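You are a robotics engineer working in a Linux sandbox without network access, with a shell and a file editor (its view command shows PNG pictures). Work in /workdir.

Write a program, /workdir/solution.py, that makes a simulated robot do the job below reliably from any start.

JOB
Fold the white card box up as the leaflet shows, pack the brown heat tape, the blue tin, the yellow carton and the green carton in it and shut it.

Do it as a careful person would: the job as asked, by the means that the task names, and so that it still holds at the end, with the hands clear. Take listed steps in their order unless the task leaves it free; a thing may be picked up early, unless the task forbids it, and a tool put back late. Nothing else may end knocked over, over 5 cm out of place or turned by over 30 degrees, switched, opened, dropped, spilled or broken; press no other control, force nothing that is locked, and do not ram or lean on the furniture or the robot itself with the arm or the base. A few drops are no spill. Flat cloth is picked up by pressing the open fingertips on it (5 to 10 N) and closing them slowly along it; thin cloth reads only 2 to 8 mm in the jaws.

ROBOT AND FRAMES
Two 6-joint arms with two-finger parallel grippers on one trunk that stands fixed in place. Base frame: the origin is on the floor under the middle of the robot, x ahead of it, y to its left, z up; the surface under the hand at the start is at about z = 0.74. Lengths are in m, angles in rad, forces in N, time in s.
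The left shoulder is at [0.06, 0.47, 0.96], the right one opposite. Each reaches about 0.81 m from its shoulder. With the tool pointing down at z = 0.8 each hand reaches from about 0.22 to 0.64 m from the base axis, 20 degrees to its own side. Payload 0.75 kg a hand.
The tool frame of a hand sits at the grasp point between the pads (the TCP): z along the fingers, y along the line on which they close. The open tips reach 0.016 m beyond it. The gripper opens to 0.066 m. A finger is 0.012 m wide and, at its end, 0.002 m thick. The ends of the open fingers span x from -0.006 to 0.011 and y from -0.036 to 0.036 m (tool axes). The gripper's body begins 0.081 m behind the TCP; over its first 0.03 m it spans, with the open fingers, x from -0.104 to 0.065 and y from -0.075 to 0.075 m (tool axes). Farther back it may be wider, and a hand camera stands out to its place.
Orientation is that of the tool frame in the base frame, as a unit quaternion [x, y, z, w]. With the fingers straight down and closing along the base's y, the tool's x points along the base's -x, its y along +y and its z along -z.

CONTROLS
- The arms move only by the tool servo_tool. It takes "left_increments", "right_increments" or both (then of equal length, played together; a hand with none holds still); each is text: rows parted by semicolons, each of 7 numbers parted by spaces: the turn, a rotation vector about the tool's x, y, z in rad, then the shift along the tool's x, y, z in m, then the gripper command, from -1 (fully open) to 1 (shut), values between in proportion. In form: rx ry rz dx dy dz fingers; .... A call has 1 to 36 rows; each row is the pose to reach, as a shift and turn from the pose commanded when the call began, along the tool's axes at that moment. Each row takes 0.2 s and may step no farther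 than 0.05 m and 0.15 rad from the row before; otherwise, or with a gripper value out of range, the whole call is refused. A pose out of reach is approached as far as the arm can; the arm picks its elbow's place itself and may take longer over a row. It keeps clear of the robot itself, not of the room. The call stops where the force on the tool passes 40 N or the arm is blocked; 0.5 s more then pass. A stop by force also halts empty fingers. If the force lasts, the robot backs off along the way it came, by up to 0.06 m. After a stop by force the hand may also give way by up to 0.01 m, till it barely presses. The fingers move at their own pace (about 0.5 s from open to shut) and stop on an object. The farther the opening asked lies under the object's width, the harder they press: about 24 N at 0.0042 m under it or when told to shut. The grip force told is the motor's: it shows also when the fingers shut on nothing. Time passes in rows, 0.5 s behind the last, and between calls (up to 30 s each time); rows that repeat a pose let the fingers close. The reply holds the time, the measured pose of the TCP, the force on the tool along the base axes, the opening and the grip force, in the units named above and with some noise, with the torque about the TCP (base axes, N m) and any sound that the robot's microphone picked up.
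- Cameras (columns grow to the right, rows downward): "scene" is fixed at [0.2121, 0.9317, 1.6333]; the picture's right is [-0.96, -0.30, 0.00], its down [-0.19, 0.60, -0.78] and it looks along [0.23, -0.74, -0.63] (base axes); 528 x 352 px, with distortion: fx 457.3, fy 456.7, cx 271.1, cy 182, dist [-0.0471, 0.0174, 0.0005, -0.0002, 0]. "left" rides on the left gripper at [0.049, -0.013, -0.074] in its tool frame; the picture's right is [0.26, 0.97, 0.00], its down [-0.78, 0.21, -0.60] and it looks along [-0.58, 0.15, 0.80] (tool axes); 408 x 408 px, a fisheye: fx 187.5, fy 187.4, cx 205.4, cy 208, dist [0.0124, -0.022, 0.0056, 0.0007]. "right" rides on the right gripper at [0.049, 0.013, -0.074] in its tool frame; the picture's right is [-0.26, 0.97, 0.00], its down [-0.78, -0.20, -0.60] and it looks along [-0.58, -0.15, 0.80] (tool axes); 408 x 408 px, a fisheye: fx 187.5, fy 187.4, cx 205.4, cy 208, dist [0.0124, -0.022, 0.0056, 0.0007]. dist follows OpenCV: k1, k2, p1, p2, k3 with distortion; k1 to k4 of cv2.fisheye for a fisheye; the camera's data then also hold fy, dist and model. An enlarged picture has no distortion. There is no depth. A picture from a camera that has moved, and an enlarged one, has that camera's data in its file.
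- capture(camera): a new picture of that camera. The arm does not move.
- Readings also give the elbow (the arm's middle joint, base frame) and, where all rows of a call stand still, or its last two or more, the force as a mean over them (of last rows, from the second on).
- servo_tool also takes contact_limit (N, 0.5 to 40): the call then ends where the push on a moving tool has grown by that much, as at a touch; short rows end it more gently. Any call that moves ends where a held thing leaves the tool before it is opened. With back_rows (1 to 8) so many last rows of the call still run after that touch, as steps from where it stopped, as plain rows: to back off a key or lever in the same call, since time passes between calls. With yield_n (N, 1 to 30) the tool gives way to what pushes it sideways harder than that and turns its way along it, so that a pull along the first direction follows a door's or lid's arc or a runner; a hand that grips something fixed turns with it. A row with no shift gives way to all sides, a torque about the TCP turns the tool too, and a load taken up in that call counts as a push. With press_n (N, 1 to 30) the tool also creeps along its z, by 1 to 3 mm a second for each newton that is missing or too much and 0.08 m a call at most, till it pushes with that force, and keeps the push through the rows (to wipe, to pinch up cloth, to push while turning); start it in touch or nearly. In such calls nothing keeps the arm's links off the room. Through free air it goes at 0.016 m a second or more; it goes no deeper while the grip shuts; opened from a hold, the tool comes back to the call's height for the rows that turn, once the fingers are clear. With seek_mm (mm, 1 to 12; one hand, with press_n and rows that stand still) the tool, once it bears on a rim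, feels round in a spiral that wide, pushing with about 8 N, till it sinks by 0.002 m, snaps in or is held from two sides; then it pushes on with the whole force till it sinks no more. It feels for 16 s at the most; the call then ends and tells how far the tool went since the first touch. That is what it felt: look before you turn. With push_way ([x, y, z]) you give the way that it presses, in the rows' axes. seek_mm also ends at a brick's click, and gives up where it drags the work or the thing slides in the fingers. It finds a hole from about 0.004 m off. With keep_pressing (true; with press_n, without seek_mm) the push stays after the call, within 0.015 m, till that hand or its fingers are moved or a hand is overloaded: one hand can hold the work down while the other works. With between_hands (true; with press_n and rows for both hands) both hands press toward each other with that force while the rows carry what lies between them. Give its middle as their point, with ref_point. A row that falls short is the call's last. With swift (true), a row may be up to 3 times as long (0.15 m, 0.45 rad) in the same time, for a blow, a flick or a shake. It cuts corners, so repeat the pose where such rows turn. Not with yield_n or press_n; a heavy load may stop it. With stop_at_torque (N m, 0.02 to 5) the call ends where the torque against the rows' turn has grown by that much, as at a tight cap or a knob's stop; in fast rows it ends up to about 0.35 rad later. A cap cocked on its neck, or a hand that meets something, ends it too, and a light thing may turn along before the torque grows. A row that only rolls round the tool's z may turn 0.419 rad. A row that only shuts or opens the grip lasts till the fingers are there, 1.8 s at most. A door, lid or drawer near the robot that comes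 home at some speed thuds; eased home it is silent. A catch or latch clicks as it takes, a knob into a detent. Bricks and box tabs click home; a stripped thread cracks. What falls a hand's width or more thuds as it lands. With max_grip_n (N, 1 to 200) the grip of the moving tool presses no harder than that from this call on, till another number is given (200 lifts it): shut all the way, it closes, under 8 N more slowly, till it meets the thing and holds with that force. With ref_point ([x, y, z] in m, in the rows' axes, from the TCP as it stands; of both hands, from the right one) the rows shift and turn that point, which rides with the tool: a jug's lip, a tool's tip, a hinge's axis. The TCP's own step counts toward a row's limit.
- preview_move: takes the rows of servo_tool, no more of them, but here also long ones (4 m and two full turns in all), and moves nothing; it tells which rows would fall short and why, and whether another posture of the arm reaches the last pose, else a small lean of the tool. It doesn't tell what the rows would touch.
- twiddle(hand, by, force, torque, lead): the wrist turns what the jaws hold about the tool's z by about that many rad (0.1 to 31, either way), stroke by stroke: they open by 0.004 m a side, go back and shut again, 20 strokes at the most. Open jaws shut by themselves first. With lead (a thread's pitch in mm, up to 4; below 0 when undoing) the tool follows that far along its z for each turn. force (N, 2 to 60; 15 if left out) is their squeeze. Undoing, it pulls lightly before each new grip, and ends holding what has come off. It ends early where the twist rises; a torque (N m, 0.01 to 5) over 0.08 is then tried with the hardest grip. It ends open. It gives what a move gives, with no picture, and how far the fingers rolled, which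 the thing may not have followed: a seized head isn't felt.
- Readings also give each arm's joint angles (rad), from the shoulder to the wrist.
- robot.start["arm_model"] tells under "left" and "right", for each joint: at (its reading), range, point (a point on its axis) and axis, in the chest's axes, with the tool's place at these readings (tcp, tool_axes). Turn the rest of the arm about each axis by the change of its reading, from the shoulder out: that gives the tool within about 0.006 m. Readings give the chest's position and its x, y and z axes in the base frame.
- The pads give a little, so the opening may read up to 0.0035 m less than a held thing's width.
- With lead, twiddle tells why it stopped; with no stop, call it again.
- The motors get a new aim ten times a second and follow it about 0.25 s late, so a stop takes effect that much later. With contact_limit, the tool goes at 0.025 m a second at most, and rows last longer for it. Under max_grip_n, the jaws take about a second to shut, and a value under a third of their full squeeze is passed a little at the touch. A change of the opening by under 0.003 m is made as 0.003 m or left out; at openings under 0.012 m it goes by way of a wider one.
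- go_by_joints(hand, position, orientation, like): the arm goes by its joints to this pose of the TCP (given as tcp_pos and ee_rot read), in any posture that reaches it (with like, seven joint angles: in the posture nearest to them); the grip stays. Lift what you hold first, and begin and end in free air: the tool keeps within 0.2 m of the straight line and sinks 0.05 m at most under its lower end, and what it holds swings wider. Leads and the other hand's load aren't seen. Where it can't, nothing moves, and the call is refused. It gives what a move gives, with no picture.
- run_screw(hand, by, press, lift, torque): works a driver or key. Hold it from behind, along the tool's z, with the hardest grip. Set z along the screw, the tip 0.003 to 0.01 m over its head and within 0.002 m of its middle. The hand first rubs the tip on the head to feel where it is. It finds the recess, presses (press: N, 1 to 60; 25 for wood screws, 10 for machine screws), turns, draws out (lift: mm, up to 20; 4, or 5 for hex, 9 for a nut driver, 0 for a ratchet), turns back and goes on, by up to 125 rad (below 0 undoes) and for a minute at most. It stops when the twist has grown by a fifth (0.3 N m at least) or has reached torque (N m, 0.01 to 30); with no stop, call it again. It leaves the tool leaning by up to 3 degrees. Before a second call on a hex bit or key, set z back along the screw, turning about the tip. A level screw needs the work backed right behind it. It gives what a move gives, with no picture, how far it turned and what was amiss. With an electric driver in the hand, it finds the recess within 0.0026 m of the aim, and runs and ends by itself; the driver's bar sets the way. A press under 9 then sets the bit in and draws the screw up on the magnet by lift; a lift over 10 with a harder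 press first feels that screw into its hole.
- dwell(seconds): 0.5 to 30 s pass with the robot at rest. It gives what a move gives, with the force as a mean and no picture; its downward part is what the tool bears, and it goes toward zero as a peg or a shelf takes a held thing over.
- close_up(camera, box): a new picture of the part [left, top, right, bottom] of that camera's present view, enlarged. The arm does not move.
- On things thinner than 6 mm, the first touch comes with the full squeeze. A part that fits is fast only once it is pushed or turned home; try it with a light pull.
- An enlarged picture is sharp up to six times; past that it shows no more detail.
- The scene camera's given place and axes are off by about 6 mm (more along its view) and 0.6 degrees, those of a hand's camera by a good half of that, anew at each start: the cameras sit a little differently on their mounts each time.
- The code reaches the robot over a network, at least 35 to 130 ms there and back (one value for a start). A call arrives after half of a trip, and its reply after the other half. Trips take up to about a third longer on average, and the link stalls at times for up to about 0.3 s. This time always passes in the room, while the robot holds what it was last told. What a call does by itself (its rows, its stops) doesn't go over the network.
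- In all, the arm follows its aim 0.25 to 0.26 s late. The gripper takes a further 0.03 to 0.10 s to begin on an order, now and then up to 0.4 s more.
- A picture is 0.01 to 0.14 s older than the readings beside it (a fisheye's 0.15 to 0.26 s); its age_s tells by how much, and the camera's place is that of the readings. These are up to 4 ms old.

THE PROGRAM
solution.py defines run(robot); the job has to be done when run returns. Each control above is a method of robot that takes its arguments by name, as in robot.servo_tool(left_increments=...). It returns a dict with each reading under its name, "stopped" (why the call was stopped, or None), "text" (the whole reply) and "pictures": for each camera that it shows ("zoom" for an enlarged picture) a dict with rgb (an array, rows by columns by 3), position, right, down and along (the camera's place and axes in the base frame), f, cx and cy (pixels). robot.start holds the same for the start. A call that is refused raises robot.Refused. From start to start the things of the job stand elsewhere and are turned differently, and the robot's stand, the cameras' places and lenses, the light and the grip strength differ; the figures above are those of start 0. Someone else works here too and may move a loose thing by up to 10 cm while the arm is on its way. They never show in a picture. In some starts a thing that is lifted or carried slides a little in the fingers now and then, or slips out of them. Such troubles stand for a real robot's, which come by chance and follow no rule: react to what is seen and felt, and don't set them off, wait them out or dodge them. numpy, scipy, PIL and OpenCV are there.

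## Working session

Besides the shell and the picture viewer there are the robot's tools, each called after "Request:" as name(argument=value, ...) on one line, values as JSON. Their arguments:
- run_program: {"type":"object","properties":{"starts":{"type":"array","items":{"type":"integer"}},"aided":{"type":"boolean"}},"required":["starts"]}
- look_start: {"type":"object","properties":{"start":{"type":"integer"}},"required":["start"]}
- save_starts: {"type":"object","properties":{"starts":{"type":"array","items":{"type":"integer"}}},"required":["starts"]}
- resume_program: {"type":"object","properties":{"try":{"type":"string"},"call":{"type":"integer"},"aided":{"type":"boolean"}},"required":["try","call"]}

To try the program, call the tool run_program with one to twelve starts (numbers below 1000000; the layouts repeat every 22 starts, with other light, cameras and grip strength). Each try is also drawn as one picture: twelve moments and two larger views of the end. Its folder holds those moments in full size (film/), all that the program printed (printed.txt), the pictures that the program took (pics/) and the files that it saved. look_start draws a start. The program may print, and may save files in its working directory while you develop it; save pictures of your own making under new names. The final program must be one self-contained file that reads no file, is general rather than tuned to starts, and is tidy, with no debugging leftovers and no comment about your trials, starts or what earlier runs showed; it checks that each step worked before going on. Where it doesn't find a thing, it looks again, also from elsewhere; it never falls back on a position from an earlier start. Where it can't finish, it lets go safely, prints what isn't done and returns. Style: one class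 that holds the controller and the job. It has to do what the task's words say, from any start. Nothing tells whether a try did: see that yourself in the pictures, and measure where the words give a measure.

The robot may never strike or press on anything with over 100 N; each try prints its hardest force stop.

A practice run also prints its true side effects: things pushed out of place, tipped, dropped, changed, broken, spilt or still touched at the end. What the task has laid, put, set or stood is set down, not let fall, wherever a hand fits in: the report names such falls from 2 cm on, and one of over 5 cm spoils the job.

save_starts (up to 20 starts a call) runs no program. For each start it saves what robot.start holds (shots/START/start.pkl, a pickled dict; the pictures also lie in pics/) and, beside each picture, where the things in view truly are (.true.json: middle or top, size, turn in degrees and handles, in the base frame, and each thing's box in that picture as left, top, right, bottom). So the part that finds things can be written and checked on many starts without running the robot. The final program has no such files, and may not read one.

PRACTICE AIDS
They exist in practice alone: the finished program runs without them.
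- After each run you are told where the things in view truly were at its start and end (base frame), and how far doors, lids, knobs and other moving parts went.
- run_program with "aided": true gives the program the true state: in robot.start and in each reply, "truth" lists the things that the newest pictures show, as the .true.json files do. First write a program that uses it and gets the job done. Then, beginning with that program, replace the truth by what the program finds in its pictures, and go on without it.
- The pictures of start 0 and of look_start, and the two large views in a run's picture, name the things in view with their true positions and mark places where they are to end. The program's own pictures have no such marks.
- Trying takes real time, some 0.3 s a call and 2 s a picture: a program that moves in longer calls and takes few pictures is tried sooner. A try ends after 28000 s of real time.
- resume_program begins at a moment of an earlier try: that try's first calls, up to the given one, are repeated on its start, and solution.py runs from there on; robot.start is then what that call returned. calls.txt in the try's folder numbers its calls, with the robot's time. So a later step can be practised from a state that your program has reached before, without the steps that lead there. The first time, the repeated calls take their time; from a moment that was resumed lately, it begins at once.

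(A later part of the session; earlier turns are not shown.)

Request:
run_program(starts=[34,35,37,38,39,43,46,44,45,48,49,50], aided=true)

```text
start 34: the program ran to its end; ended at 1213 s after 584 calls; force stops 0; side effects: none; picture: runs/083_start34/film.png
truly, at the start (base frame, m): white card box middle [0.415, 0.065, 0.741], turned -174.0 degrees; brown heat tape middle [0.593, 0.211, 0.748], turned -105.0 degrees; white card box inside top [0.415, 0.063, 0.743], turned -174.0 degrees; blue tin middle [0.602, 0.139, 0.748], turned -97.0 degrees; yellow carton middle [0.584, 0.072, 0.748], turned -9.0 degrees; green carton middle [0.594, -0.055, 0.748], turned -77.0 degrees; white card box right lid wing middle [0.342, -0.122, 0.741], turned to 0.0 degrees (shut 90.0, open 0.0); white card box right back ear middle [0.324, -0.035, 0.741], turned to 0.0 degrees (shut 90.0, open 0.0); white card box lid middle [0.433, -0.111, 0.741], turned to 0.0 degrees (shut 90.0, open 0.0); white card box back wall middle [0.424, -0.026, 0.741], turned to -0.0 degrees (shut 90.0, open 0.0); white card box lid flap middle [0.441, -0.191, 0.741], turned to 0.0 degrees (shut 90.0, open 0.0); white card box inner wall middle [0.402, 0.199, 0.741], turned to 0.0 degrees (shut 90.0, open 0.0); white card box wall top middle [0.404, 0.177, 0.741], turned to 0.0 degrees (shut 90.0, open 0.0); brass thumb nut middle [0.375, -0.313, 0.773], turned -90.0 degrees; white card box front wall middle [0.406, 0.155, 0.741], turned to -0.0 degrees (shut 90.0, open 0.0); white card box right front ear middle [0.306, 0.146, 0.741], turned to 0.0 degrees (shut 90.0, open 0.0)
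truly, at the end (base frame, m): white card box middle [0.385, 0.079, 0.741], turned 177.0 degrees; white card box inside top [0.385, 0.077, 0.743], turned 177.0 degrees; yellow carton middle [0.351, 0.049, 0.751], turned -93.0 degrees; green carton middle [0.409, 0.042, 0.751], turned -95.0 degrees; brass thumb nut middle [0.375, -0.313, 0.773], turned -90.0 degrees; foam ring middle [0.417, -0.435, 0.768], turned -90.0 degrees; folded pink t-shirt middle [0.501, 0.394, 0.771], turned -89.0 degrees; large vacuum sealer middle [0.403, -0.435, 0.758], turned -90.0 degrees; folded grey t-shirt middle [0.498, 0.397, 0.75], turned -91.0 degrees; foam ring middle [0.493, -0.435, 0.768], turned -90.0 degrees; large sealer lid middle [0.506, -0.435, 0.752], turned to 180.0 degrees (shut 0.0, open 180.0); white card box wall top middle [0.389, 0.147, 0.78], turned to 86.3 degrees (shut 90.0, open 0.0); new heater bar middle [0.603, -0.435, 0.746], turned -90.0 degrees; white card box front wall middle [0.389, 0.151, 0.761], turned to 89.2 degrees (shut 90.0, open 0.0); white card box inner wall middle [0.389, 0.144, 0.761], turned to 92.6 degrees (shut 90.0, open 0.0); white card box lid flap middle [0.389, 0.139, 0.767], turned to 86.5 degrees (shut 90.0, open 0.0)
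truly, parts that move: white card box right lid wing turns from 90 (shut) to 0 (open) degrees: 0 at the start, 0 to 172 on the way, 89.3 at the end; white card box right back ear turns from 90 (shut) to 0 (open) degrees: 0 at the start, -37.3 to 165.2 on the way, 89.2 at the end; white card box lid turns from 90 (shut) to 0 (open) degrees: 0 at the start, -0.4 to 92.5 on the way, 92.5 at the end; white card box back wall turns from 90 (shut) to 0 (open) degrees: -0 at the start, -0.3 to 90.7 on the way, 86.6 at the end; white card box lid flap turns from 90 (shut) to 0 (open) degrees: 0 at the start, 0 to 126.5 on the way, 86.5 at the end; white card box inner wall turns from 90 (shut) to 0 (open) degrees: 0 at the start, 0 to 109.4 on the way, 92.6 at the end; white card box wall top turns from 90 (shut) to 0 (open) degrees: 0 at the start, 0 to 97.4 on the way, 86.3 at the end; white card box front wall turns from 90 (shut) to 0 (open) degrees: -0 at the start, -0.2 to 90.8 on the way, 89.2 at the end
The box is folded, packed and shut.

start 35: the program ran to its end; ended at 1339 s after 641 calls; force stops 0; side effects: green carton was let fall 4 cm into its place; picture: runs/083_start35/film.png
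truly, at the start (base frame, m): white card box middle [0.352, 0.128, 0.741], turned 172.0 degrees; brown heat tape middle [0.521, 0.224, 0.748], turned 13.0 degrees; white card box inside top [0.352, 0.126, 0.743], turned 172.0 degrees; blue tin middle [0.553, 0.105, 0.748], turned -129.0 degrees; yellow carton middle [0.51, -0.017, 0.748], turned 174.0 degrees; green carton middle [0.525, -0.091, 0.748], turned -91.0 degrees; white card box lid middle [0.328, -0.047, 0.741], turned to 0.0 degrees (shut 90.0, open 0.0); white card box left lid wing middle [0.418, -0.061, 0.741], turned to 0.0 degrees (shut 90.0, open 0.0); white card box lid flap middle [0.318, -0.127, 0.741], turned to 0.0 degrees (shut 90.0, open 0.0); white card box back wall middle [0.34, 0.038, 0.741], turned to -0.0 degrees (shut 90.0, open 0.0); white card box right lid wing middle [0.238, -0.037, 0.741], turned to 0.0 degrees (shut 90.0, open 0.0); white card box left back ear middle [0.44, 0.025, 0.741], turned to 0.0 degrees (shut 90.0, open 0.0); white card box right back ear middle [0.241, 0.053, 0.741], turned to 0.0 degrees (shut 90.0, open 0.0); folded pink t-shirt middle [0.401, 0.394, 0.771], turned -89.0 degrees; white card box inner wall middle [0.371, 0.262, 0.741], turned to 0.0 degrees (shut 90.0, open 0.0); white card box wall top middle [0.368, 0.24, 0.741], turned to 0.0 degrees (shut 90.0, open 0.0)
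truly, at the end (base frame, m): white card box middle [0.32, 0.092, 0.741], turned 167.0 degrees; brown heat tape middle [0.3, 0.129, 0.751], turned 0.0 degrees; white card box inside top [0.32, 0.09, 0.743], turned 167.0 degrees; blue tin middle [0.357, 0.114, 0.751], turned -156.0 degrees; yellow carton middle [0.284, 0.069, 0.751], turned 77.0 degrees; green carton middle [0.459, 0.005, 0.748], turned -107.0 degrees; folded pink t-shirt middle [0.401, 0.394, 0.771], turned -89.0 degrees; folded grey t-shirt middle [0.398, 0.397, 0.75], turned -91.0 degrees; brass thumb nut middle [0.275, -0.313, 0.773], turned -90.0 degrees; foam ring middle [0.393, -0.435, 0.768], turned -90.0 degrees; foam ring middle [0.317, -0.435, 0.768], turned -90.0 degrees; large sealer lid middle [0.406, -0.435, 0.752], turned to 180.0 degrees (shut 0.0, open 180.0); large vacuum sealer middle [0.303, -0.435, 0.758], turned -90.0 degrees; new heater bar middle [0.503, -0.435, 0.746], turned -90.0 degrees; white card box lid flap middle [0.272, -0.119, 0.845], turned to 66.7 degrees (shut 90.0, open 0.0); new rubber strip middle [0.548, -0.435, 0.747], turned -90.0 degrees
truly, parts that move: white card box lid turns from 90 (shut) to 0 (open) degrees: 0 at the start, -0.4 to 7.7 on the way, -0.4 at the end; white card box left lid wing turns from 90 (shut) to 0 (open) degrees: 0 at the start, 0 to 172 on the way, 94.4 at the end; white card box lid flap turns from 90 (shut) to 0 (open) degrees: 0 at the start, 0 to 124.2 on the way, 66.7 at the end; white card box back wall turns from 90 (shut) to 0 (open) degrees: -0 at the start, -0.3 to 32.1 on the way, 31.6 at the end; white card box right lid wing turns from 90 (shut) to 0 (open) degrees: 0 at the start, 0 to 172 on the way, 90.4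 at the end; white card box left back ear turns from 90 (shut) to 0 (open) degrees: 0 at the start, -41.5 to 167.2 on the way, 90.5 at the end; white card box right back ear turns from 90 (shut) to 0 (open) degrees: 0 at the start, -47.5 to 165.8 on the way, 90.1 at the end; white card box inner wall turns from 90 (shut) to 0 (open) degrees: 0 at the start, 0 to 109.7 on the way, 91.6 at the end
packing the green carton: stopped in row 6 (right hand): the held thing left the tool; the commanded pose is now the measured one
packing the green carton: stopped in row 7 (right hand): the held thing left the tool; the commanded pose is now the measured one
packing: the yellow carton cannot be found
packing: the yellow carton cannot be found
packing: the yellow carton cannot be found
Not done: packing, shutting the box

start 37: the program ran to its end; ended at 1103 s after 511 calls; force stops 0; side effects: none; picture: runs/083_start37/film.png
truly, at the start (base frame, m): white card box middle [0.371, 0.103, 0.741], turned 162.0 degrees; brown heat tape middle [0.555, 0.273, 0.748], turned -93.0 degrees; white card box inside top [0.371, 0.101, 0.743], turned 162.0 degrees; blue tin middle [0.602, 0.161, 0.748], turned 115.0 degrees; yellow carton middle [0.576, 0.048, 0.748], turned -33.0 degrees; green carton middle [0.516, -0.056, 0.748], turned 12.0 degrees; white card box inner wall middle [0.413, 0.232, 0.741], turned to 0.0 degrees (shut 90.0, open 0.0); white card box wall top middle [0.406, 0.211, 0.741], turned to 0.0 degrees (shut 90.0, open 0.0); white card box front wall middle [0.399, 0.19, 0.741], turned to -0.0 degrees (shut 90.0, open 0.0); white card box right front ear middle [0.304, 0.221, 0.741], turned to 0.0 degrees (shut 90.0, open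 0.0); white card box lid middle [0.317, -0.065, 0.741], turned to -0.0 degrees (shut 90.0, open 0.0); white card box left front ear middle [0.495, 0.16, 0.741], turned to 0.0 degrees (shut 90.0, open 0.0); white card box back wall middle [0.343, 0.017, 0.741], turned to -0.0 degrees (shut 90.0, open 0.0); white card box right side middle [0.276, 0.134, 0.741], turned to 0.0 degrees (shut 90.0, open 0.0); white card box left lid wing middle [0.403, -0.095, 0.741], turned to 0.0 degrees (shut 90.0, open 0.0); white card box left back ear middle [0.439, -0.013, 0.741], turned to 0.0 degrees (shut 90.0, open 0.0)
truly, at the end (base frame, m): white card box middle [0.375, 0.074, 0.741], turned 173.0 degrees; white card box inside top [0.374, 0.073, 0.743], turned 173.0 degrees; yellow carton middle [0.339, 0.045, 0.751], turned -97.0 degrees; green carton middle [0.4, 0.041, 0.751], turned 84.0 degrees; foam ring middle [0.367, -0.385, 0.768], turned -90.0 degrees; folded pink t-shirt middle [0.451, 0.444, 0.771], turned -89.0 degrees; brass thumb nut middle [0.325, -0.263, 0.773], turned -90.0 degrees; foam ring middle [0.443, -0.385, 0.768], turned -90.0 degrees; large vacuum sealer middle [0.353, -0.385, 0.758], turned -90.0 degrees; folded grey t-shirt middle [0.448, 0.447, 0.75], turned -91.0 degrees; large sealer lid middle [0.456, -0.385, 0.752], turned to 180.0 degrees (shut 0.0, open 180.0); new heater bar middle [0.553, -0.385, 0.746], turned -90.0 degrees; new rubber strip middle [0.598, -0.385, 0.747], turned -90.0 degrees; white card box wall top middle [0.383, 0.142, 0.78], turned to 88.2 degrees (shut 90.0, open 0.0); white card box front wall middle [0.384, 0.146, 0.761], turned to 89.2 degrees (shut 90.0, open 0.0); white card box inner wall middle [0.383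, 0.139, 0.761], turned to 90.7 degrees (shut 90.0, open 0.0)
truly, parts that move: white card box inner wall turns from 90 (shut) to 0 (open) degrees: 0 at the start, 0 to 110.4 on the way, 90.7 at the end; white card box wall top turns from 90 (shut) to 0 (open) degrees: 0 at the start, 0 to 97.7 on the way, 88.2 at the end; white card box front wall turns from 90 (shut) to 0 (open) degrees: -0 at the start, -0.2 to 90.7 on the way, 89.2 at the end; white card box right front ear turns from 90 (shut) to 0 (open) degrees: 0 at the start, -46.6 to 164.2 on the way, 89.5 at the end; white card box lid turns from 90 (shut) to 0 (open) degrees: -0 at the start, -0.3 to 93.2 on the way, 93.2 at the end; white card box left front ear turns from 90 (shut) to 0 (open) degrees: 0 at the start, -31.2 to 163.2 on the way, 89.5 at the end; white card box back wall turns from 90 (shut) to 0 (open) degrees: -0 at the start, -0.3 to 90.7 on the way, 86.7 at the end; white card box right side turns from 90 (shut) to 0 (open) degrees: 0 at the start, 0 to 151 on the way, 88.8 at the end
setting the green carton aside: it has been moved
lifting the wing+ panel: the box is not where it was
The box is folded, packed and shut.

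start 38: the program ran to its end; ended at 1035 s after 499 calls; force stops 0; side effects: none; picture: runs/083_start38/film.png
truly, at the start (base frame, m): white card box middle [0.417, 0.006, 0.741], turned 173.0 degrees; brown heat tape middle [0.547, 0.214, 0.748], turned 53.0 degrees; white card box inside top [0.417, 0.004, 0.743], turned 173.0 degrees; blue tin middle [0.606, 0.084, 0.748], turned 15.0 degrees; yellow carton middle [0.585, -0.102, 0.748], turned 39.0 degrees; green carton middle [0.579, -0.197, 0.748], turned 28.0 degrees; white card box inner wall middle [0.434, 0.14, 0.741], turned to 0.0 degrees (shut 90.0, open 0.0); white card box wall top middle [0.431, 0.118, 0.741], turned to 0.0 degrees (shut 90.0, open 0.0); white card box front wall middle [0.428, 0.096, 0.741], turned to -0.0 degrees (shut 90.0, open 0.0); white card box right front ear middle [0.329, 0.109, 0.741], turned to 0.0 degrees (shut 90.0, open 0.0); white card box left front ear middle [0.528, 0.084, 0.741], turned to 0.0 degrees (shut 90.0, open 0.0); white card box right side middle [0.317, 0.018, 0.741], turned to 0.0 degrees (shut 90.0, open 0.0); white card box right lid wing middle [0.304, -0.16, 0.741], turned to 0.0 degrees (shut 90.0, open 0.0); folded pink t-shirt middle [0.451, 0.394, 0.771], turned -89.0 degrees; brass thumb nut middle [0.325, -0.313, 0.773], turned -90.0 degrees; white card box right back ear middle [0.306, -0.071, 0.741], turned to 0.0 degrees (shut 90.0, open 0.0)
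truly, at the end (base frame, m): white card box middle [0.386, 0.067, 0.741], turned 174.0 degrees; white card box inside top [0.386, 0.066, 0.743], turned 174.0 degrees; blue tin middle [0.423, 0.096, 0.751], turned -23.0 degrees; yellow carton middle [0.353, 0.042, 0.751], turned 83.0 degrees; green carton middle [0.414, 0.036, 0.751], turned 84.0 degrees; brass thumb nut middle [0.325, -0.313, 0.773], turned -90.0 degrees; folded pink t-shirt middle [0.451, 0.394, 0.771], turned -89.0 degrees; folded grey t-shirt middle [0.448, 0.397, 0.75], turned -91.0 degrees; foam ring middle [0.367, -0.435, 0.768], turned -90.0 degrees; foam ring middle [0.443, -0.435, 0.768], turned -90.0 degrees; large vacuum sealer middle [0.353, -0.435, 0.758], turned -90.0 degrees; large sealer lid middle [0.456, -0.435, 0.752], turned to 180.0 degrees (shut 0.0, open 180.0); new heater bar middle [0.553, -0.435, 0.746], turned -90.0 degrees; new rubber strip middle [0.598, -0.435, 0.747], turned -90.0 degrees; white card box wall top middle [0.393, 0.136, 0.78], turned to 88.4 degrees (shut 90.0, open 0.0); white card box front wall middle [0.393, 0.139, 0.761], turned to 89.2 degrees (shut 90.0, open 0.0)
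truly, parts that move: white card box inner wall turns from 90 (shut) to 0 (open) degrees: 0 at the start, 0 to 109.4 on the way, 90.6 at the end; white card box wall top turns from 90 (shut) to 0 (open) degrees: 0 at the start, 0 to 97.5 on the way, 88.4 at the end; white card box front wall turns from 90 (shut) to 0 (open) degrees: -0 at the start, -0.1 to 90.8 on the way, 89.2 at the end; white card box right front ear turns from 90 (shut) to 0 (open) degrees: 0 at the start, -33.1 to 164.8 on the way, 89.5 at the end; white card box left front ear turns from 90 (shut) to 0 (open) degrees: 0 at the start, -28 to 167.2 on the way, 89.5 at the end; white card box right side turns from 90 (shut) to 0 (open) degrees: 0 at the start, 0 to 147.6 on the way, 88.7 at the end; white card box right lid wing turns from 90 (shut) to 0 (open) degrees: 0 at the start, 0 to 172 on the way, 89.9 at the end; white card box right back ear turns from 90 (shut) to 0 (open) degrees: 0 at the start, -33.1 to 160.4 on the way, 89.2 at the end
The box is folded, packed and shut.

start 39: the program ran to its end; ended at 2418 s after 1054 calls; force stops 0; side effects: none; picture: runs/083_start39/film.png
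truly, at the start (base frame, m): white card box middle [0.327, 0.089, 0.741], turned 143.0 degrees; brown heat tape middle [0.541, 0.21, 0.748], turned -47.0 degrees; white card box inside top [0.326, 0.087, 0.743], turned 143.0 degrees; blue tin middle [0.561, 0.11, 0.748], turned -15.0 degrees; yellow carton middle [0.554, 0.027, 0.748], turned -128.0 degrees; green carton middle [0.501, -0.15, 0.748], turned -54.0 degrees; folded pink t-shirt middle [0.401, 0.394, 0.771], turned -89.0 degrees; white card box left lid wing middle [0.291, -0.109, 0.741], turned to 0.0 degrees (shut 90.0, open 0.0); white card box left back ear middle [0.352, -0.044, 0.741], turned to 0.0 degrees (shut 90.0, open 0.0); folded grey t-shirt middle [0.398, 0.397, 0.75], turned -91.0 degrees; white card box lid middle [0.22, -0.051, 0.741], turned to -0.0 degrees (shut 90.0, open 0.0); white card box back wall middle [0.272, 0.017, 0.741], turned to -0.0 degrees (shut 90.0, open 0.0); white card box left side middle [0.407, 0.028, 0.741], turned to 0.0 degrees (shut 90.0, open 0.0); white card box inner wall middle [0.409, 0.196, 0.741], turned to 0.0 degrees (shut 90.0, open 0.0); white card box lid flap middle [0.171, -0.116, 0.741], turned to 0.0 degrees (shut 90.0, open 0.0); brass thumb nut middle [0.275, -0.313, 0.773], turned -90.0 degrees
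truly, at the end (base frame, m): white card box middle [0.278, 0.26, 0.741], turned -174.0 degrees; brown heat tape middle [0.246, 0.284, 0.751], turned -49.0 degrees; white card box inside top [0.279, 0.258, 0.743], turned -174.0 degrees; blue tin middle [0.308, 0.29, 0.751], turned -93.0 degrees; yellow carton middle [0.247, 0.225, 0.751], turned -84.0 degrees; green carton middle [0.455, -0.245, 0.748], turned -50.0 degrees; folded pink t-shirt middle [0.403, 0.449, 0.771], turned -92.0 degrees; folded grey t-shirt middle [0.399, 0.442, 0.75], turned -94.0 degrees; brass thumb nut middle [0.275, -0.313, 0.773], turned -90.0 degrees; foam ring middle [0.393, -0.435, 0.768], turned -90.0 degrees; foam ring middle [0.317, -0.435, 0.768], turned -90.0 degrees; white card box wall top middle [0.272, 0.328, 0.78], turned to 82.6 degrees (shut 90.0, open 0.0); large sealer lid middle [0.406, -0.435, 0.752], turned to 180.0 degrees (shut 0.0, open 180.0); white card box front wall middle [0.271, 0.331, 0.761], turned to 89.2 degrees (shut 90.0, open 0.0); white card box inner wall middle [0.272, 0.324, 0.762], turned to 96.2 degrees (shut 90.0, open 0.0); large vacuum sealer middle [0.303, -0.435, 0.758], turned -90.0 degrees
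truly, parts that move: white card box left lid wing turns from 90 (shut) to 0 (open) degrees: 0 at the start, -0.4 to 172 on the way, 94.2 at the end; white card box left back ear turns from 90 (shut) to 0 (open) degrees: 0 at the start, -36.8 to 166.2 on the way, 90.4 at the end; white card box lid turns from 90 (shut) to 0 (open) degrees: -0 at the start, -0.7 to 7.6 on the way, -0.3 at the end; white card box back wall turns from 90 (shut) to 0 (open) degrees: -0 at the start, -0.3 to 32.4 on the way, 30.6 at the end; white card box left side turns from 90 (shut) to 0 (open) degrees: 0 at the start, 0 to 148.6 on the way, 88.7 at the end; white card box inner wall turns from 90 (shut) to 0 (open) degrees: 0 at the start, 0 to 109.6 on the way, 96.2 at the end; white card box lid flap turns from 90 (shut) to 0 (open) degrees: 0 at the start, 0 to 127.7 on the way, 67.3 at the end; large sealer lid turns from 0 (shut) to 180 (open) degrees: 180 at the start, 180 to 180 on the way, 180 at the end
setting the green carton aside: it has been moved
packing the yellow carton: it has been moved
packing the green carton: the box is not where it was
packing the green carton: the box is not where it was
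packing the green carton: the box is not where it was
packing the green carton: the box is not where it was
packing the green carton: the box is not where it was
packing the green carton: the box is not where it was
packing the green carton: the box is not where it was
packing: there is no free place for the green carton
packing the green carton: the box is not where it was
packing: the brown heat tape cannot be found
packing: the brown heat tape cannot be found
Not done: packing, shutting the box

start 43: the program ran to its end; ended at 1231 s after 604 calls; force stops 0; side effects: none; picture: runs/083_start43/film.png
truly, at the start (base frame, m): white card box middle [0.418, 0.12, 0.741], turned 166.0 degrees; brown heat tape middle [0.607, 0.108, 0.748], turned -92.0 degrees; white card box inside top [0.417, 0.118, 0.743], turned 166.0 degrees; blue tin middle [0.586, 0.038, 0.748], turned -105.0 degrees; yellow carton middle [0.495, -0.154, 0.748], turned -140.0 degrees; green carton middle [0.587, -0.13, 0.748], turned 71.0 degrees; white card box lid flap middle [0.354, -0.13, 0.741], turned to 0.0 degrees (shut 90.0, open 0.0); white card box right front ear middle [0.343, 0.234, 0.741], turned to 0.0 degrees (shut 90.0, open 0.0); white card box lid middle [0.374, -0.051, 0.741], turned to 0.0 degrees (shut 90.0, open 0.0); white card box right lid wing middle [0.285, -0.031, 0.741], turned to 0.0 degrees (shut 90.0, open 0.0); white card box right side middle [0.32, 0.145, 0.741], turned to 0.0 degrees (shut 90.0, open 0.0); white card box front wall middle [0.44, 0.208, 0.741], turned to -0.0 degrees (shut 90.0, open 0.0); white card box wall top middle [0.446, 0.229, 0.741], turned to 0.0 degrees (shut 90.0, open 0.0); white card box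 inner wall middle [0.451, 0.251, 0.741], turned to 0.0 degrees (shut 90.0, open 0.0); white card box left lid wing middle [0.462, -0.076, 0.741], turned to 0.0 degrees (shut 90.0, open 0.0); white card box back wall middle [0.395, 0.032, 0.741], turned to -0.0 degrees (shut 90.0, open 0.0)
truly, at the end (base frame, m): white card box middle [0.381, 0.075, 0.741], turned 174.0 degrees; brown heat tape middle [0.353, 0.107, 0.751], turned -133.0 degrees; white card box inside top [0.381, 0.073, 0.743], turned 174.0 degrees; blue tin middle [0.416, 0.102, 0.751], turned -160.0 degrees; yellow carton middle [0.346, 0.05, 0.751], turned -95.0 degrees; green carton middle [0.408, 0.044, 0.751], turned 85.0 degrees; brass thumb nut middle [0.325, -0.313, 0.773], turned -90.0 degrees; folded pink t-shirt middle [0.451, 0.394, 0.771], turned -89.0 degrees; folded grey t-shirt middle [0.448, 0.397, 0.75], turned -91.0 degrees; foam ring middle [0.367, -0.435, 0.768], turned -90.0 degrees; foam ring middle [0.443, -0.435, 0.768], turned -90.0 degrees; large vacuum sealer middle [0.353, -0.435, 0.758], turned -90.0 degrees; large sealer lid middle [0.456, -0.435, 0.752], turned to 180.0 degrees (shut 0.0, open 180.0); new heater bar middle [0.553, -0.435, 0.746], turned -90.0 degrees; new rubber strip middle [0.598, -0.435, 0.747], turned -90.0 degrees; white card box wall top middle [0.388, 0.143, 0.78], turned to 87.0 degrees (shut 90.0, open 0.0)
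truly, parts that move: white card box lid flap turns from 90 (shut) to 0 (open) degrees: 0 at the start, 0 to 131.4 on the way, 86.1 at the end; white card box right front ear turns from 90 (shut) to 0 (open) degrees: 0 at the start, -61.1 to 166.1 on the way, 89.5 at the end; white card box lid turns from 90 (shut) to 0 (open) degrees: 0 at the start, -0.8 to 93 on the way, 93 at the end; white card box right lid wing turns from 90 (shut) to 0 (open) degrees: 0 at the start, 0 to 172 on the way, 89.6 at the end; white card box right side turns from 90 (shut) to 0 (open) degrees: 0 at the start, 0 to 155.1 on the way, 89.9 at the end; white card box front wall turns from 90 (shut) to 0 (open) degrees: -0 at the start, -0.2 to 90.8 on the way, 89.2 at the end; white card box wall top turns from 90 (shut) to 0 (open) degrees: 0 at the start, 0 to 97.6 on the way, 87 at the end; white card box inner wall turns from 90 (shut) to 0 (open) degrees: 0 at the start, 0 to 108.8 on the way, 91.9 at the end
The box is folded, packed and shut.

start 46: the program ran to its end; ended at 1135 s after 547 calls; force stops 0; side effects: none; picture: runs/083_start46/film.png
truly, at the start (base frame, m): white card box middle [0.352, 0.134, 0.741], turned 164.0 degrees; brown heat tape middle [0.574, 0.191, 0.748], turned -129.0 degrees; white card box inside top [0.352, 0.132, 0.743], turned 164.0 degrees; blue tin middle [0.549, 0.085, 0.748], turned -55.0 degrees; yellow carton middle [0.557, -0.015, 0.748], turned -149.0 degrees; green carton middle [0.562, -0.1, 0.748], turned 28.0 degrees; white card box lid middle [0.303, -0.035, 0.741], turned to 0.0 degrees (shut 90.0, open 0.0); white card box inner wall middle [0.39, 0.264, 0.741], turned to 0.0 degrees (shut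 90.0, open 0.0); white card box wall top middle [0.384, 0.243, 0.741], turned to 0.0 degrees (shut 90.0, open 0.0); white card box lid flap middle [0.281, -0.113, 0.741], turned to 0.0 degrees (shut 90.0, open 0.0); white card box front wall middle [0.377, 0.221, 0.741], turned to -0.0 degrees (shut 90.0, open 0.0); white card box right lid wing middle [0.215, -0.013, 0.741], turned to 0.0 degrees (shut 90.0, open 0.0); white card box right front ear middle [0.281, 0.25, 0.741], turned to 0.0 degrees (shut 90.0, open 0.0); white card box left lid wing middle [0.39, -0.063, 0.741], turned to 0.0 degrees (shut 90.0, open 0.0); folded pink t-shirt middle [0.401, 0.444, 0.771], turned -89.0 degrees; white card box back wall middle [0.327, 0.047, 0.741], turned to -0.0 degrees (shut 90.0, open 0.0)
truly, at the end (base frame, m): white card box middle [0.386, 0.074, 0.741], turned 176.0 degrees; white card box inside top [0.385, 0.073, 0.743], turned 176.0 degrees; blue tin middle [0.419, 0.102, 0.751], turned -63.0 degrees; yellow carton middle [0.35, 0.047, 0.751], turned -95.0 degrees; green carton middle [0.415, 0.044, 0.751], turned 88.0 degrees; folded pink t-shirt middle [0.401, 0.444, 0.771], turned -89.0 degrees; foam ring middle [0.393, -0.385, 0.768], turned -90.0 degrees; foam ring middle [0.317, -0.385, 0.768], turned -90.0 degrees; folded grey t-shirt middle [0.398, 0.447, 0.75], turned -91.0 degrees; large sealer lid middle [0.406, -0.385, 0.752], turned to 180.0 degrees (shut 0.0, open 180.0); large vacuum sealer middle [0.303, -0.385, 0.758], turned -90.0 degrees; brass thumb nut middle [0.275, -0.263, 0.773], turned -90.0 degrees; new heater bar middle [0.503, -0.385, 0.746], turned -90.0 degrees; new rubber strip middle [0.548, -0.385, 0.747], turned -90.0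 degrees; brass thumb nut middle [0.275, -0.507, 0.773], turned -90.0 degrees; white card box wall top middle [0.39, 0.143, 0.78], turned to 88.5 degrees (shut 90.0, open 0.0)
truly, parts that move: white card box lid turns from 90 (shut) to 0 (open) degrees: 0 at the start, -0.2 to 93 on the way, 93 at the end; white card box inner wall turns from 90 (shut) to 0 (open) degrees: 0 at the start, 0 to 110.2 on the way, 91.8 at the end; white card box wall top turns from 90 (shut) to 0 (open) degrees: 0 at the start, 0 to 97.6 on the way, 88.5 at the end; white card box lid flap turns from 90 (shut) to 0 (open) degrees: 0 at the start, 0 to 129.8 on the way, 84.8 at the end; white card box front wall turns from 90 (shut) to 0 (open) degrees: -0 at the start, -0.1 to 90.8 on the way, 89.3 at the end; white card box right lid wing turns from 90 (shut) to 0 (open) degrees: 0 at the start, 0 to 172 on the way, 90.6 at the end; white card box right front ear turns from 90 (shut) to 0 (open) degrees: 0 at the start, -54.7 to 165.2 on the way, 89.5 at the end; white card box left lid wing turns from 90 (shut) to 0 (open) degrees: 0 at the start, 0 to 172 on the way, 94.7 at the end
The box is folded, packed and shut.

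start 44: the program ran to its end; ended at 1204 s after 574 calls; force stops 0; side effects: none; picture: runs/083_start44/film.png
truly, at the start (base frame, m): white card box middle [0.398, 0.046, 0.741], turned 152.0 degrees; brown heat tape middle [0.617, 0.249, 0.748], turned -152.0 degrees; white card box inside top [0.397, 0.045, 0.743], turned 152.0 degrees; blue tin middle [0.586, 0.148, 0.748], turned -76.0 degrees; yellow carton middle [0.558, -0.007, 0.748], turned 86.0 degrees; green carton middle [0.551, -0.087, 0.748], turned -101.0 degrees; white card box lid middle [0.317, -0.11, 0.741], turned to -0.0 degrees (shut 90.0, open 0.0); white card box right front ear middle [0.351, 0.174, 0.741], turned to 0.0 degrees (shut 90.0, open 0.0); white card box back wall middle [0.356, -0.034, 0.741], turned to -0.0 degrees (shut 90.0, open 0.0); brass thumb nut middle [0.325, -0.263, 0.773], turned -90.0 degrees; white card box left lid wing middle [0.396, -0.155, 0.741], turned to 0.0 degrees (shut 90.0, open 0.0); white card box lid flap middle [0.279, -0.182, 0.741], turned to 0.0 degrees (shut 90.0, open 0.0); white card box right lid wing middle [0.235, -0.07, 0.741], turned to 0.0 degrees (shut 90.0, open 0.0); white card box left back ear middle [0.445, -0.08, 0.741], turned to 0.0 degrees (shut 90.0, open 0.0); white card box right back ear middle [0.267, 0.013, 0.741], turned to 0.0 degrees (shut 90.0, open 0.0); white card box inner wall middle [0.46, 0.166, 0.741], turned to 0.0 degrees (shut 90.0, open 0.0)
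truly, at the end (base frame, m): white card box middle [0.383, 0.073, 0.741], turned 175.0 degrees; white card box inside top [0.383, 0.071, 0.743], turned 175.0 degrees; yellow carton middle [0.349, 0.046, 0.751], turned 85.0 degrees; green carton middle [0.411, 0.041, 0.751], turned -95.0 degrees; foam ring middle [0.367, -0.385, 0.768], turned -90.0 degrees; brass thumb nut middle [0.325, -0.263, 0.773], turned -90.0 degrees; folded pink t-shirt middle [0.451, 0.444, 0.771], turned -89.0 degrees; foam ring middle [0.443, -0.385, 0.768], turned -90.0 degrees; large vacuum sealer middle [0.353, -0.385, 0.758], turned -90.0 degrees; folded grey t-shirt middle [0.448, 0.448, 0.75], turned -91.0 degrees; large sealer lid middle [0.456, -0.385, 0.752], turned to 180.0 degrees (shut 0.0, open 180.0); new heater bar middle [0.553, -0.385, 0.746], turned -90.0 degrees; new rubber strip middle [0.598, -0.385, 0.747], turned -90.0 degrees; white card box wall top middle [0.389, 0.141, 0.78], turned to 88.7 degrees (shut 90.0, open 0.0); white card box front wall middle [0.389, 0.145, 0.761], turned to 89.2 degrees (shut 90.0, open 0.0); white card box inner wall middle [0.389, 0.138, 0.761], turned to 90.3 degrees (shut 90.0, open 0.0)
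truly, parts that move: white card box lid turns from 90 (shut) to 0 (open) degrees: -0 at the start, -0.3 to 91.2 on the way, 91.2 at the end; white card box right front ear turns from 90 (shut) to 0 (open) degrees: 0 at the start, -72.4 to 164.5 on the way, 89.5 at the end; white card box back wall turns from 90 (shut) to 0 (open) degrees: -0 at the start, -0.3 to 90.7 on the way, 86.4 at the end; white card box left lid wing turns from 90 (shut) to 0 (open) degrees: 0 at the start, 0 to 172 on the way, 94.4 at the end; white card box lid flap turns from 90 (shut) to 0 (open) degrees: 0 at the start, 0 to 133.2 on the way, 87.3 at the end; white card box right lid wing turns from 90 (shut) to 0 (open) degrees: 0 at the start, 0 to 172 on the way, 90.1 at the end; white card box left back ear turns from 90 (shut) to 0 (open) degrees: 0 at the start, -43.7 to 164.1 on the way, 89.1 at the end; white card box right back ear turns from 90 (shut) to 0 (open) degrees: 0 at the start, -72.4 to 161.4 on the way, 89.3 at the end
packing the yellow carton: it has been moved
The box is folded, packed and shut.

start 45: the program ran to its end; ended at 1078 s after 517 calls; force stops 0; side effects: none; picture: runs/083_start45/film.png
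truly, at the start (base frame, m): white card box middle [0.35, 0.114, 0.741], turned 151.0 degrees; brown heat tape middle [0.553, 0.242, 0.748], turned -51.0 degrees; white card box inside top [0.35, 0.113, 0.743], turned 151.0 degrees; blue tin middle [0.555, 0.134, 0.748], turned 142.0 degrees; yellow carton middle [0.472, -0.051, 0.748], turned -15.0 degrees; green carton middle [0.47, -0.153, 0.748], turned 83.0 degrees; white card box inner wall middle [0.416, 0.232, 0.741], turned to 0.0 degrees (shut 90.0, open 0.0); white card box right front ear middle [0.307, 0.243, 0.741], turned to 0.0 degrees (shut 90.0, open 0.0); white card box wall top middle [0.405, 0.213, 0.741], turned to 0.0 degrees (shut 90.0, open 0.0); white card box front wall middle [0.395, 0.194, 0.741], turned to -0.0 degrees (shut 90.0, open 0.0); white card box right side middle [0.262, 0.163, 0.741], turned to 0.0 degrees (shut 90.0, open 0.0); white card box left lid wing middle [0.343, -0.086, 0.741], turned to 0.0 degrees (shut 90.0, open 0.0); folded pink t-shirt middle [0.401, 0.444, 0.771], turned -89.0 degrees; brass thumb nut middle [0.275, -0.263, 0.773], turned -90.0 degrees; white card box left front ear middle [0.483, 0.146, 0.741], turned to 0.0 degrees (shut 90.0, open 0.0); white card box lid flap middle [0.225, -0.11, 0.741], turned to 0.0 degrees (shut 90.0, open 0.0)
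truly, at the end (base frame, m): white card box middle [0.391, 0.071, 0.741], turned 175.0 degrees; white card box inside top [0.391, 0.069, 0.743], turned 175.0 degrees; yellow carton middle [0.357, 0.043, 0.751], turned -95.0 degrees; green carton middle [0.42, 0.039, 0.751], turned 85.0 degrees; folded pink t-shirt middle [0.401, 0.444, 0.771], turned -89.0 degrees; foam ring middle [0.393, -0.385, 0.768], turned -90.0 degrees; foam ring middle [0.317, -0.385, 0.768], turned -90.0 degrees; folded grey t-shirt middle [0.398, 0.448, 0.75], turned -91.0 degrees; large sealer lid middle [0.406, -0.385, 0.752], turned to 180.0 degrees (shut 0.0, open 180.0); large vacuum sealer middle [0.303, -0.385, 0.758], turned -90.0 degrees; brass thumb nut middle [0.275, -0.263, 0.773], turned -90.0 degrees; new heater bar middle [0.503, -0.385, 0.746], turned -90.0 degrees; new rubber strip middle [0.548, -0.385, 0.747], turned -90.0 degrees; white card box wall top middle [0.397, 0.139, 0.78], turned to 87.2 degrees (shut 90.0, open 0.0); white card box front wall middle [0.397, 0.142, 0.761], turned to 89.2 degrees (shut 90.0, open 0.0); white card box inner wall middle [0.397, 0.135, 0.761], turned to 91.8 degrees (shut 90.0, open 0.0)
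truly, parts that move: white card box inner wall turns from 90 (shut) to 0 (open) degrees: 0 at the start, 0 to 109.8 on the way, 91.8 at the end; white card box right front ear turns from 90 (shut) to 0 (open) degrees: 0 at the start, -53.2 to 162.6 on the way, 89.5 at the end; white card box wall top turns from 90 (shut) to 0 (open) degrees: 0 at the start, 0 to 94.3 on the way, 87.2 at the end; white card box front wall turns from 90 (shut) to 0 (open) degrees: -0 at the start, -0.2 to 90.7 on the way, 89.2 at the end; white card box right side turns from 90 (shut) to 0 (open) degrees: 0 at the start, 0 to 152.7 on the way, 89.2 at the end; white card box left lid wing turns from 90 (shut) to 0 (open) degrees: 0 at the start, 0 to 172 on the way, 94.3 at the end; white card box left front ear turns from 90 (shut) to 0 (open) degrees: 0 at the start, -31.2 to 168.5 on the way, 89.5 at the end; white card box lid flap turns from 90 (shut) to 0 (open) degrees: 0 at the start, 0 to 127.9 on the way, 87.1 at the end
The box is folded, packed and shut.

start 48: the program ran to its end; ended at 1235 s after 599 calls; force stops 0; side effects: none; picture: runs/083_start48/film.png
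truly, at the start (base frame, m): white card box middle [0.348, 0.102, 0.741], turned 172.0 degrees; brown heat tape middle [0.591, 0.277, 0.748], turned 94.0 degrees; white card box inside top [0.348, 0.1, 0.743], turned 172.0 degrees; blue tin middle [0.525, -0.137, 0.748], turned 83.0 degrees; yellow carton middle [0.534, 0.057, 0.748], turned 42.0 degrees; green carton middle [0.511, -0.022, 0.748], turned -4.0 degrees; white card box front wall middle [0.361, 0.192, 0.741], turned to -0.0 degrees (shut 90.0, open 0.0); white card box wall top middle [0.364, 0.214, 0.741], turned to 0.0 degrees (shut 90.0, open 0.0); white card box inner wall middle [0.367, 0.236, 0.741], turned to 0.0 degrees (shut 90.0, open 0.0); white card box left front ear middle [0.46, 0.179, 0.741], turned to 0.0 degrees (shut 90.0, open 0.0); white card box right front ear middle [0.262, 0.207, 0.741], turned to 0.0 degrees (shut 90.0, open 0.0); white card box left side middle [0.448, 0.088, 0.741], turned to 0.0 degrees (shut 90.0, open 0.0); white card box right side middle [0.249, 0.116, 0.741], turned to 0.0 degrees (shut 90.0, open 0.0); white card box lid middle [0.324, -0.072, 0.741], turned to 0.0 degrees (shut 90.0, open 0.0); white card box left lid wing middle [0.414, -0.088, 0.741], turned to 0.0 degrees (shut 90.0, open 0.0); white card box back wall middle [0.336, 0.012, 0.741], turned to -0.0 degrees (shut 90.0, open 0.0)
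truly, at the end (base frame, m): white card box middle [0.383, 0.079, 0.741], turned 175.0 degrees; white card box inside top [0.383, 0.077, 0.743], turned 175.0 degrees; blue tin middle [0.417, 0.105, 0.751], turned 73.0 degrees; yellow carton middle [0.349, 0.051, 0.751], turned -94.0 degrees; green carton middle [0.415, 0.045, 0.751], turned -95.0 degrees; folded pink t-shirt middle [0.401, 0.444, 0.771], turned -89.0 degrees; foam ring middle [0.393, -0.385, 0.768], turned -90.0 degrees; folded grey t-shirt middle [0.398, 0.448, 0.75], turned -91.0 degrees; foam ring middle [0.317, -0.385, 0.768], turned -90.0 degrees; large sealer lid middle [0.406, -0.385, 0.752], turned to 180.0 degrees (shut 0.0, open 180.0); large vacuum sealer middle [0.303, -0.385, 0.758], turned -90.0 degrees; brass thumb nut middle [0.275, -0.263, 0.773], turned -90.0 degrees; new heater bar middle [0.503, -0.385, 0.746], turned -90.0 degrees; new rubber strip middle [0.548, -0.385, 0.747], turned -90.0 degrees; brass thumb nut middle [0.275, -0.507, 0.773], turned -90.0 degrees; white card box wall top middle [0.389, 0.147, 0.78], turned to 87.4 degrees (shut 90.0, open 0.0)
truly, parts that move: white card box front wall turns from 90 (shut) to 0 (open) degrees: -0 at the start, -0.3 to 90.7 on the way, 89.2 at the end; white card box wall top turns from 90 (shut) to 0 (open) degrees: 0 at the start, 0 to 98.2 on the way, 87.4 at the end; white card box inner wall turns from 90 (shut) to 0 (open) degrees: 0 at the start, 0 to 109.3 on the way, 91.6 at the end; white card box left front ear turns from 90 (shut) to 0 (open) degrees: 0 at the start, -70.4 to 163.2 on the way, 89.5 at the end; white card box right front ear turns from 90 (shut) to 0 (open) degrees: 0 at the start, -62.9 to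 169.2 on the way, 89.5 at the end; white card box left side turns from 90 (shut) to 0 (open) degrees: 0 at the start, 0 to 158.1 on the way, 91.7 at the end; white card box right side turns from 90 (shut) to 0 (open) degrees: 0 at the start, 0 to 155.7 on the way, 90.6 at the end; white card box lid turns from 90 (shut) to 0 (open) degrees: 0 at the start, -0.3 to 93.1 on the way, 93 at the end
The box is folded, packed and shut.

start 49: the program ran to its end; ended at 1034 s after 501 calls; force stops 0; side effects: none; picture: runs/083_start49/film.png
truly, at the start (base frame, m): white card box middle [0.387, 0.117, 0.741], turned 172.0 degrees; brown heat tape middle [0.576, 0.212, 0.748], turned -169.0 degrees; white card box inside top [0.387, 0.115, 0.743], turned 172.0 degrees; blue tin middle [0.576, 0.119, 0.748], turned -124.0 degrees; yellow carton middle [0.582, -0.018, 0.748], turned -59.0 degrees; green carton middle [0.568, -0.123, 0.748], turned -132.0 degrees; folded pink t-shirt middle [0.451, 0.394, 0.771], turned -89.0 degrees; white card box lid middle [0.363, -0.058, 0.741], turned to 0.0 degrees (shut 90.0, open 0.0); white card box lid flap middle [0.352, -0.138, 0.741], turned to 0.0 degrees (shut 90.0, open 0.0); white card box inner wall middle [0.405, 0.251, 0.741], turned to 0.0 degrees (shut 90.0, open 0.0); white card box right lid wing middle [0.272, -0.048, 0.741], turned to 0.0 degrees (shut 90.0, open 0.0); white card box wall top middle [0.402, 0.229, 0.741], turned to 0.0 degrees (shut 90.0, open 0.0); folded grey t-shirt middle [0.448, 0.397, 0.75], turned -91.0 degrees; white card box front wall middle [0.399, 0.207, 0.741], turned to -0.0 degrees (shut 90.0, open 0.0); white card box left lid wing middle [0.453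, -0.073, 0.741], turned to 0.0 degrees (shut 90.0, open 0.0); white card box back wall middle [0.374, 0.027, 0.741], turned to -0.0 degrees (shut 90.0, open 0.0)
truly, at the end (base frame, m): white card box middle [0.383, 0.069, 0.741], turned 174.0 degrees; white card box inside top [0.383, 0.067, 0.743], turned 174.0 degrees; yellow carton middle [0.348, 0.042, 0.751], turned -97.0 degrees; green carton middle [0.41, 0.036, 0.751], turned -97.0 degrees; brass thumb nut middle [0.325, -0.313, 0.773], turned -90.0 degrees; folded pink t-shirt middle [0.451, 0.394, 0.771], turned -89.0 degrees; folded grey t-shirt middle [0.448, 0.397, 0.75], turned -91.0 degrees; foam ring middle [0.367, -0.435, 0.768], turned -90.0 degrees; foam ring middle [0.443, -0.435, 0.768], turned -90.0 degrees; large vacuum sealer middle [0.353, -0.435, 0.758], turned -90.0 degrees; large sealer lid middle [0.456, -0.435, 0.752], turned to 180.0 degrees (shut 0.0, open 180.0); new heater bar middle [0.553, -0.435, 0.746], turned -90.0 degrees; new rubber strip middle [0.598, -0.435, 0.747], turned -90.0 degrees; white card box wall top middle [0.39, 0.137, 0.78], turned to 87.3 degrees (shut 90.0, open 0.0); white card box front wall middle [0.391, 0.141, 0.761], turned to 89.2 degrees (shut 90.0, open 0.0); white card box inner wall middle [0.39, 0.133, 0.761], turned to 91.6 degrees (shut 90.0, open 0.0)
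truly, parts that move: white card box lid turns from 90 (shut) to 0 (open) degrees: 0 at the start, -0.2 to 93.2 on the way, 93.2 at the end; white card box lid flap turns from 90 (shut) to 0 (open) degrees: 0 at the start, 0 to 124.1 on the way, 85.9 at the end; white card box inner wall turns from 90 (shut) to 0 (open) degrees: 0 at the start, 0 to 111.3 on the way, 91.6 at the end; white card box right lid wing turns from 90 (shut) to 0 (open) degrees: 0 at the start, 0 to 172 on the way, 90 at the end; white card box wall top turns from 90 (shut) to 0 (open) degrees: 0 at the start, 0 to 97.6 on the way, 87.3 at the end; white card box front wall turns from 90 (shut) to 0 (open) degrees: -0 at the start, -0.2 to 90.7 on the way, 89.2 at the end; white card box left lid wing turns from 90 (shut) to 0 (open) degrees: 0 at the start, 0 to 172 on the way, 95.4 at the end; white card box back wall turns from 90 (shut) to 0 (open) degrees: -0 at the start, -0.3 to 90.7 on the way, 86.7 at the end
The box is folded, packed and shut.

start 50: the program ran to its end; ended at 2371 s after 917 calls; force stops 2, the hardest at 40 N; side effects: none; picture: runs/083_start50/film.png
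truly, at the start (base frame, m): white card box middle [0.339, 0.055, 0.741], turned 175.0 degrees; brown heat tape middle [0.485, 0.256, 0.748], turned -96.0 degrees; white card box inside top [0.338, 0.053, 0.743], turned 175.0 degrees; blue tin middle [0.569, 0.033, 0.748], turned -19.0 degrees; yellow carton middle [0.556, 0.141, 0.748], turned 67.0 degrees; green carton middle [0.559, -0.07, 0.748], turned -173.0 degrees; white card box left lid wing middle [0.413, -0.131, 0.741], turned to 0.0 degrees (shut 90.0, open 0.0); white card box lid middle [0.322, -0.12, 0.741], turned to 0.0 degrees (shut 90.0, open 0.0); white card box left back ear middle [0.43, -0.044, 0.741], turned to 0.0 degrees (shut 90.0, open 0.0); white card box back wall middle [0.33, -0.035, 0.741], turned to -0.0 degrees (shut 90.0, open 0.0); white card box lid flap middle [0.315, -0.201, 0.741], turned to 0.0 degrees (shut 90.0, open 0.0); brass thumb nut middle [0.275, -0.263, 0.773], turned -90.0 degrees; white card box left side middle [0.439, 0.046, 0.741], turned to 0.0 degrees (shut 90.0, open 0.0); white card box right lid wing middle [0.232, -0.114, 0.741], turned to 0.0 degrees (shut 90.0, open 0.0); white card box right back ear middle [0.23, -0.025, 0.741], turned to 0.0 degrees (shut 90.0, open 0.0); white card box right side middle [0.238, 0.064, 0.741], turned to 0.0 degrees (shut 90.0, open 0.0)
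truly, at the end (base frame, m): white card box middle [0.392, 0.074, 0.741], turned 177.0 degrees; brown heat tape middle [0.363, 0.115, 0.751], turned -105.0 degrees; white card box inside top [0.392, 0.073, 0.743], turned 177.0 degrees; blue tin middle [0.428, 0.113, 0.751], turned -87.0 degrees; yellow carton middle [0.358, 0.058, 0.751], turned 81.0 degrees; green carton middle [0.421, 0.036, 0.751], turned -91.0 degrees; folded pink t-shirt middle [0.401, 0.444, 0.771], turned -89.0 degrees; foam ring middle [0.393, -0.385, 0.768], turned -90.0 degrees; folded grey t-shirt middle [0.398, 0.447, 0.75], turned -91.0 degrees; large sealer lid middle [0.406, -0.385, 0.752], turned to 180.0 degrees (shut 0.0, open 180.0); foam ring middle [0.317, -0.385, 0.768], turned -90.0 degrees; brass thumb nut middle [0.275, -0.263, 0.773], turned -90.0 degrees; large vacuum sealer middle [0.303, -0.385, 0.758], turned -90.0 degrees; new heater bar middle [0.503, -0.385, 0.746], turned -90.0 degrees; new rubber strip middle [0.548, -0.385, 0.747], turned -90.0 degrees; white card box wall top middle [0.395, 0.143, 0.78], turned to 85.6 degrees (shut 90.0, open 0.0)
truly, parts that move: white card box left lid wing turns from 90 (shut) to 0 (open) degrees: 0 at the start, 0 to 172 on the way, 93.5 at the end; white card box lid turns from 90 (shut) to 0 (open) degrees: 0 at the start, -0.2 to 94.4 on the way, 56.7 at the end; white card box left back ear turns from 90 (shut) to 0 (open) degrees: 0 at the start, -71.3 to 166.3 on the way, 89.1 at the end; white card box back wall turns from 90 (shut) to 0 (open) degrees: -0 at the start, -0.3 to 90.7 on the way, 83 at the end; white card box lid flap turns from 90 (shut) to 0 (open) degrees: 0 at the start, -84.6 to 133.6 on the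 way, -25.7 at the end; white card box left side turns from 90 (shut) to 0 (open) degrees: 0 at the start, 0 to 158.4 on the way, 91 at the end; white card box right lid wing turns from 90 (shut) to 0 (open) degrees: 0 at the start, 0 to 172 on the way, 91.1 at the end; white card box right back ear turns from 90 (shut) to 0 (open) degrees: 0 at the start, -27.2 to 162.5 on the way, 89.2 at the end
packing the blue tin: it has been moved
shutting the lid: it has sprung open
shutting the lid: it has sprung open
shutting the lid: it has sprung open
shutting the lid: it has sprung open
shutting the box: shutting the lid did not work
shutting the lid: it has sprung open
shutting the lid: it has sprung open
shutting the lid: it has sprung open
shutting the lid: it has sprung open
shutting the box: shutting the lid did not work
shutting the lid: it has sprung open
shutting the lid: stopped in row 12 (right hand): the force on the tool passed its limit at 40 N (the readings are from after the stop); the commanded pose is now the measured one
shutting the lid: stopped in row 11 (right hand): the force on the tool passed its limit at 40 N (the readings are from after the stop); the commanded pose is now the measured one
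shutting the lid: it has sprung open
shutting the box: shutting the lid did not work
Not done: shutting the box
```

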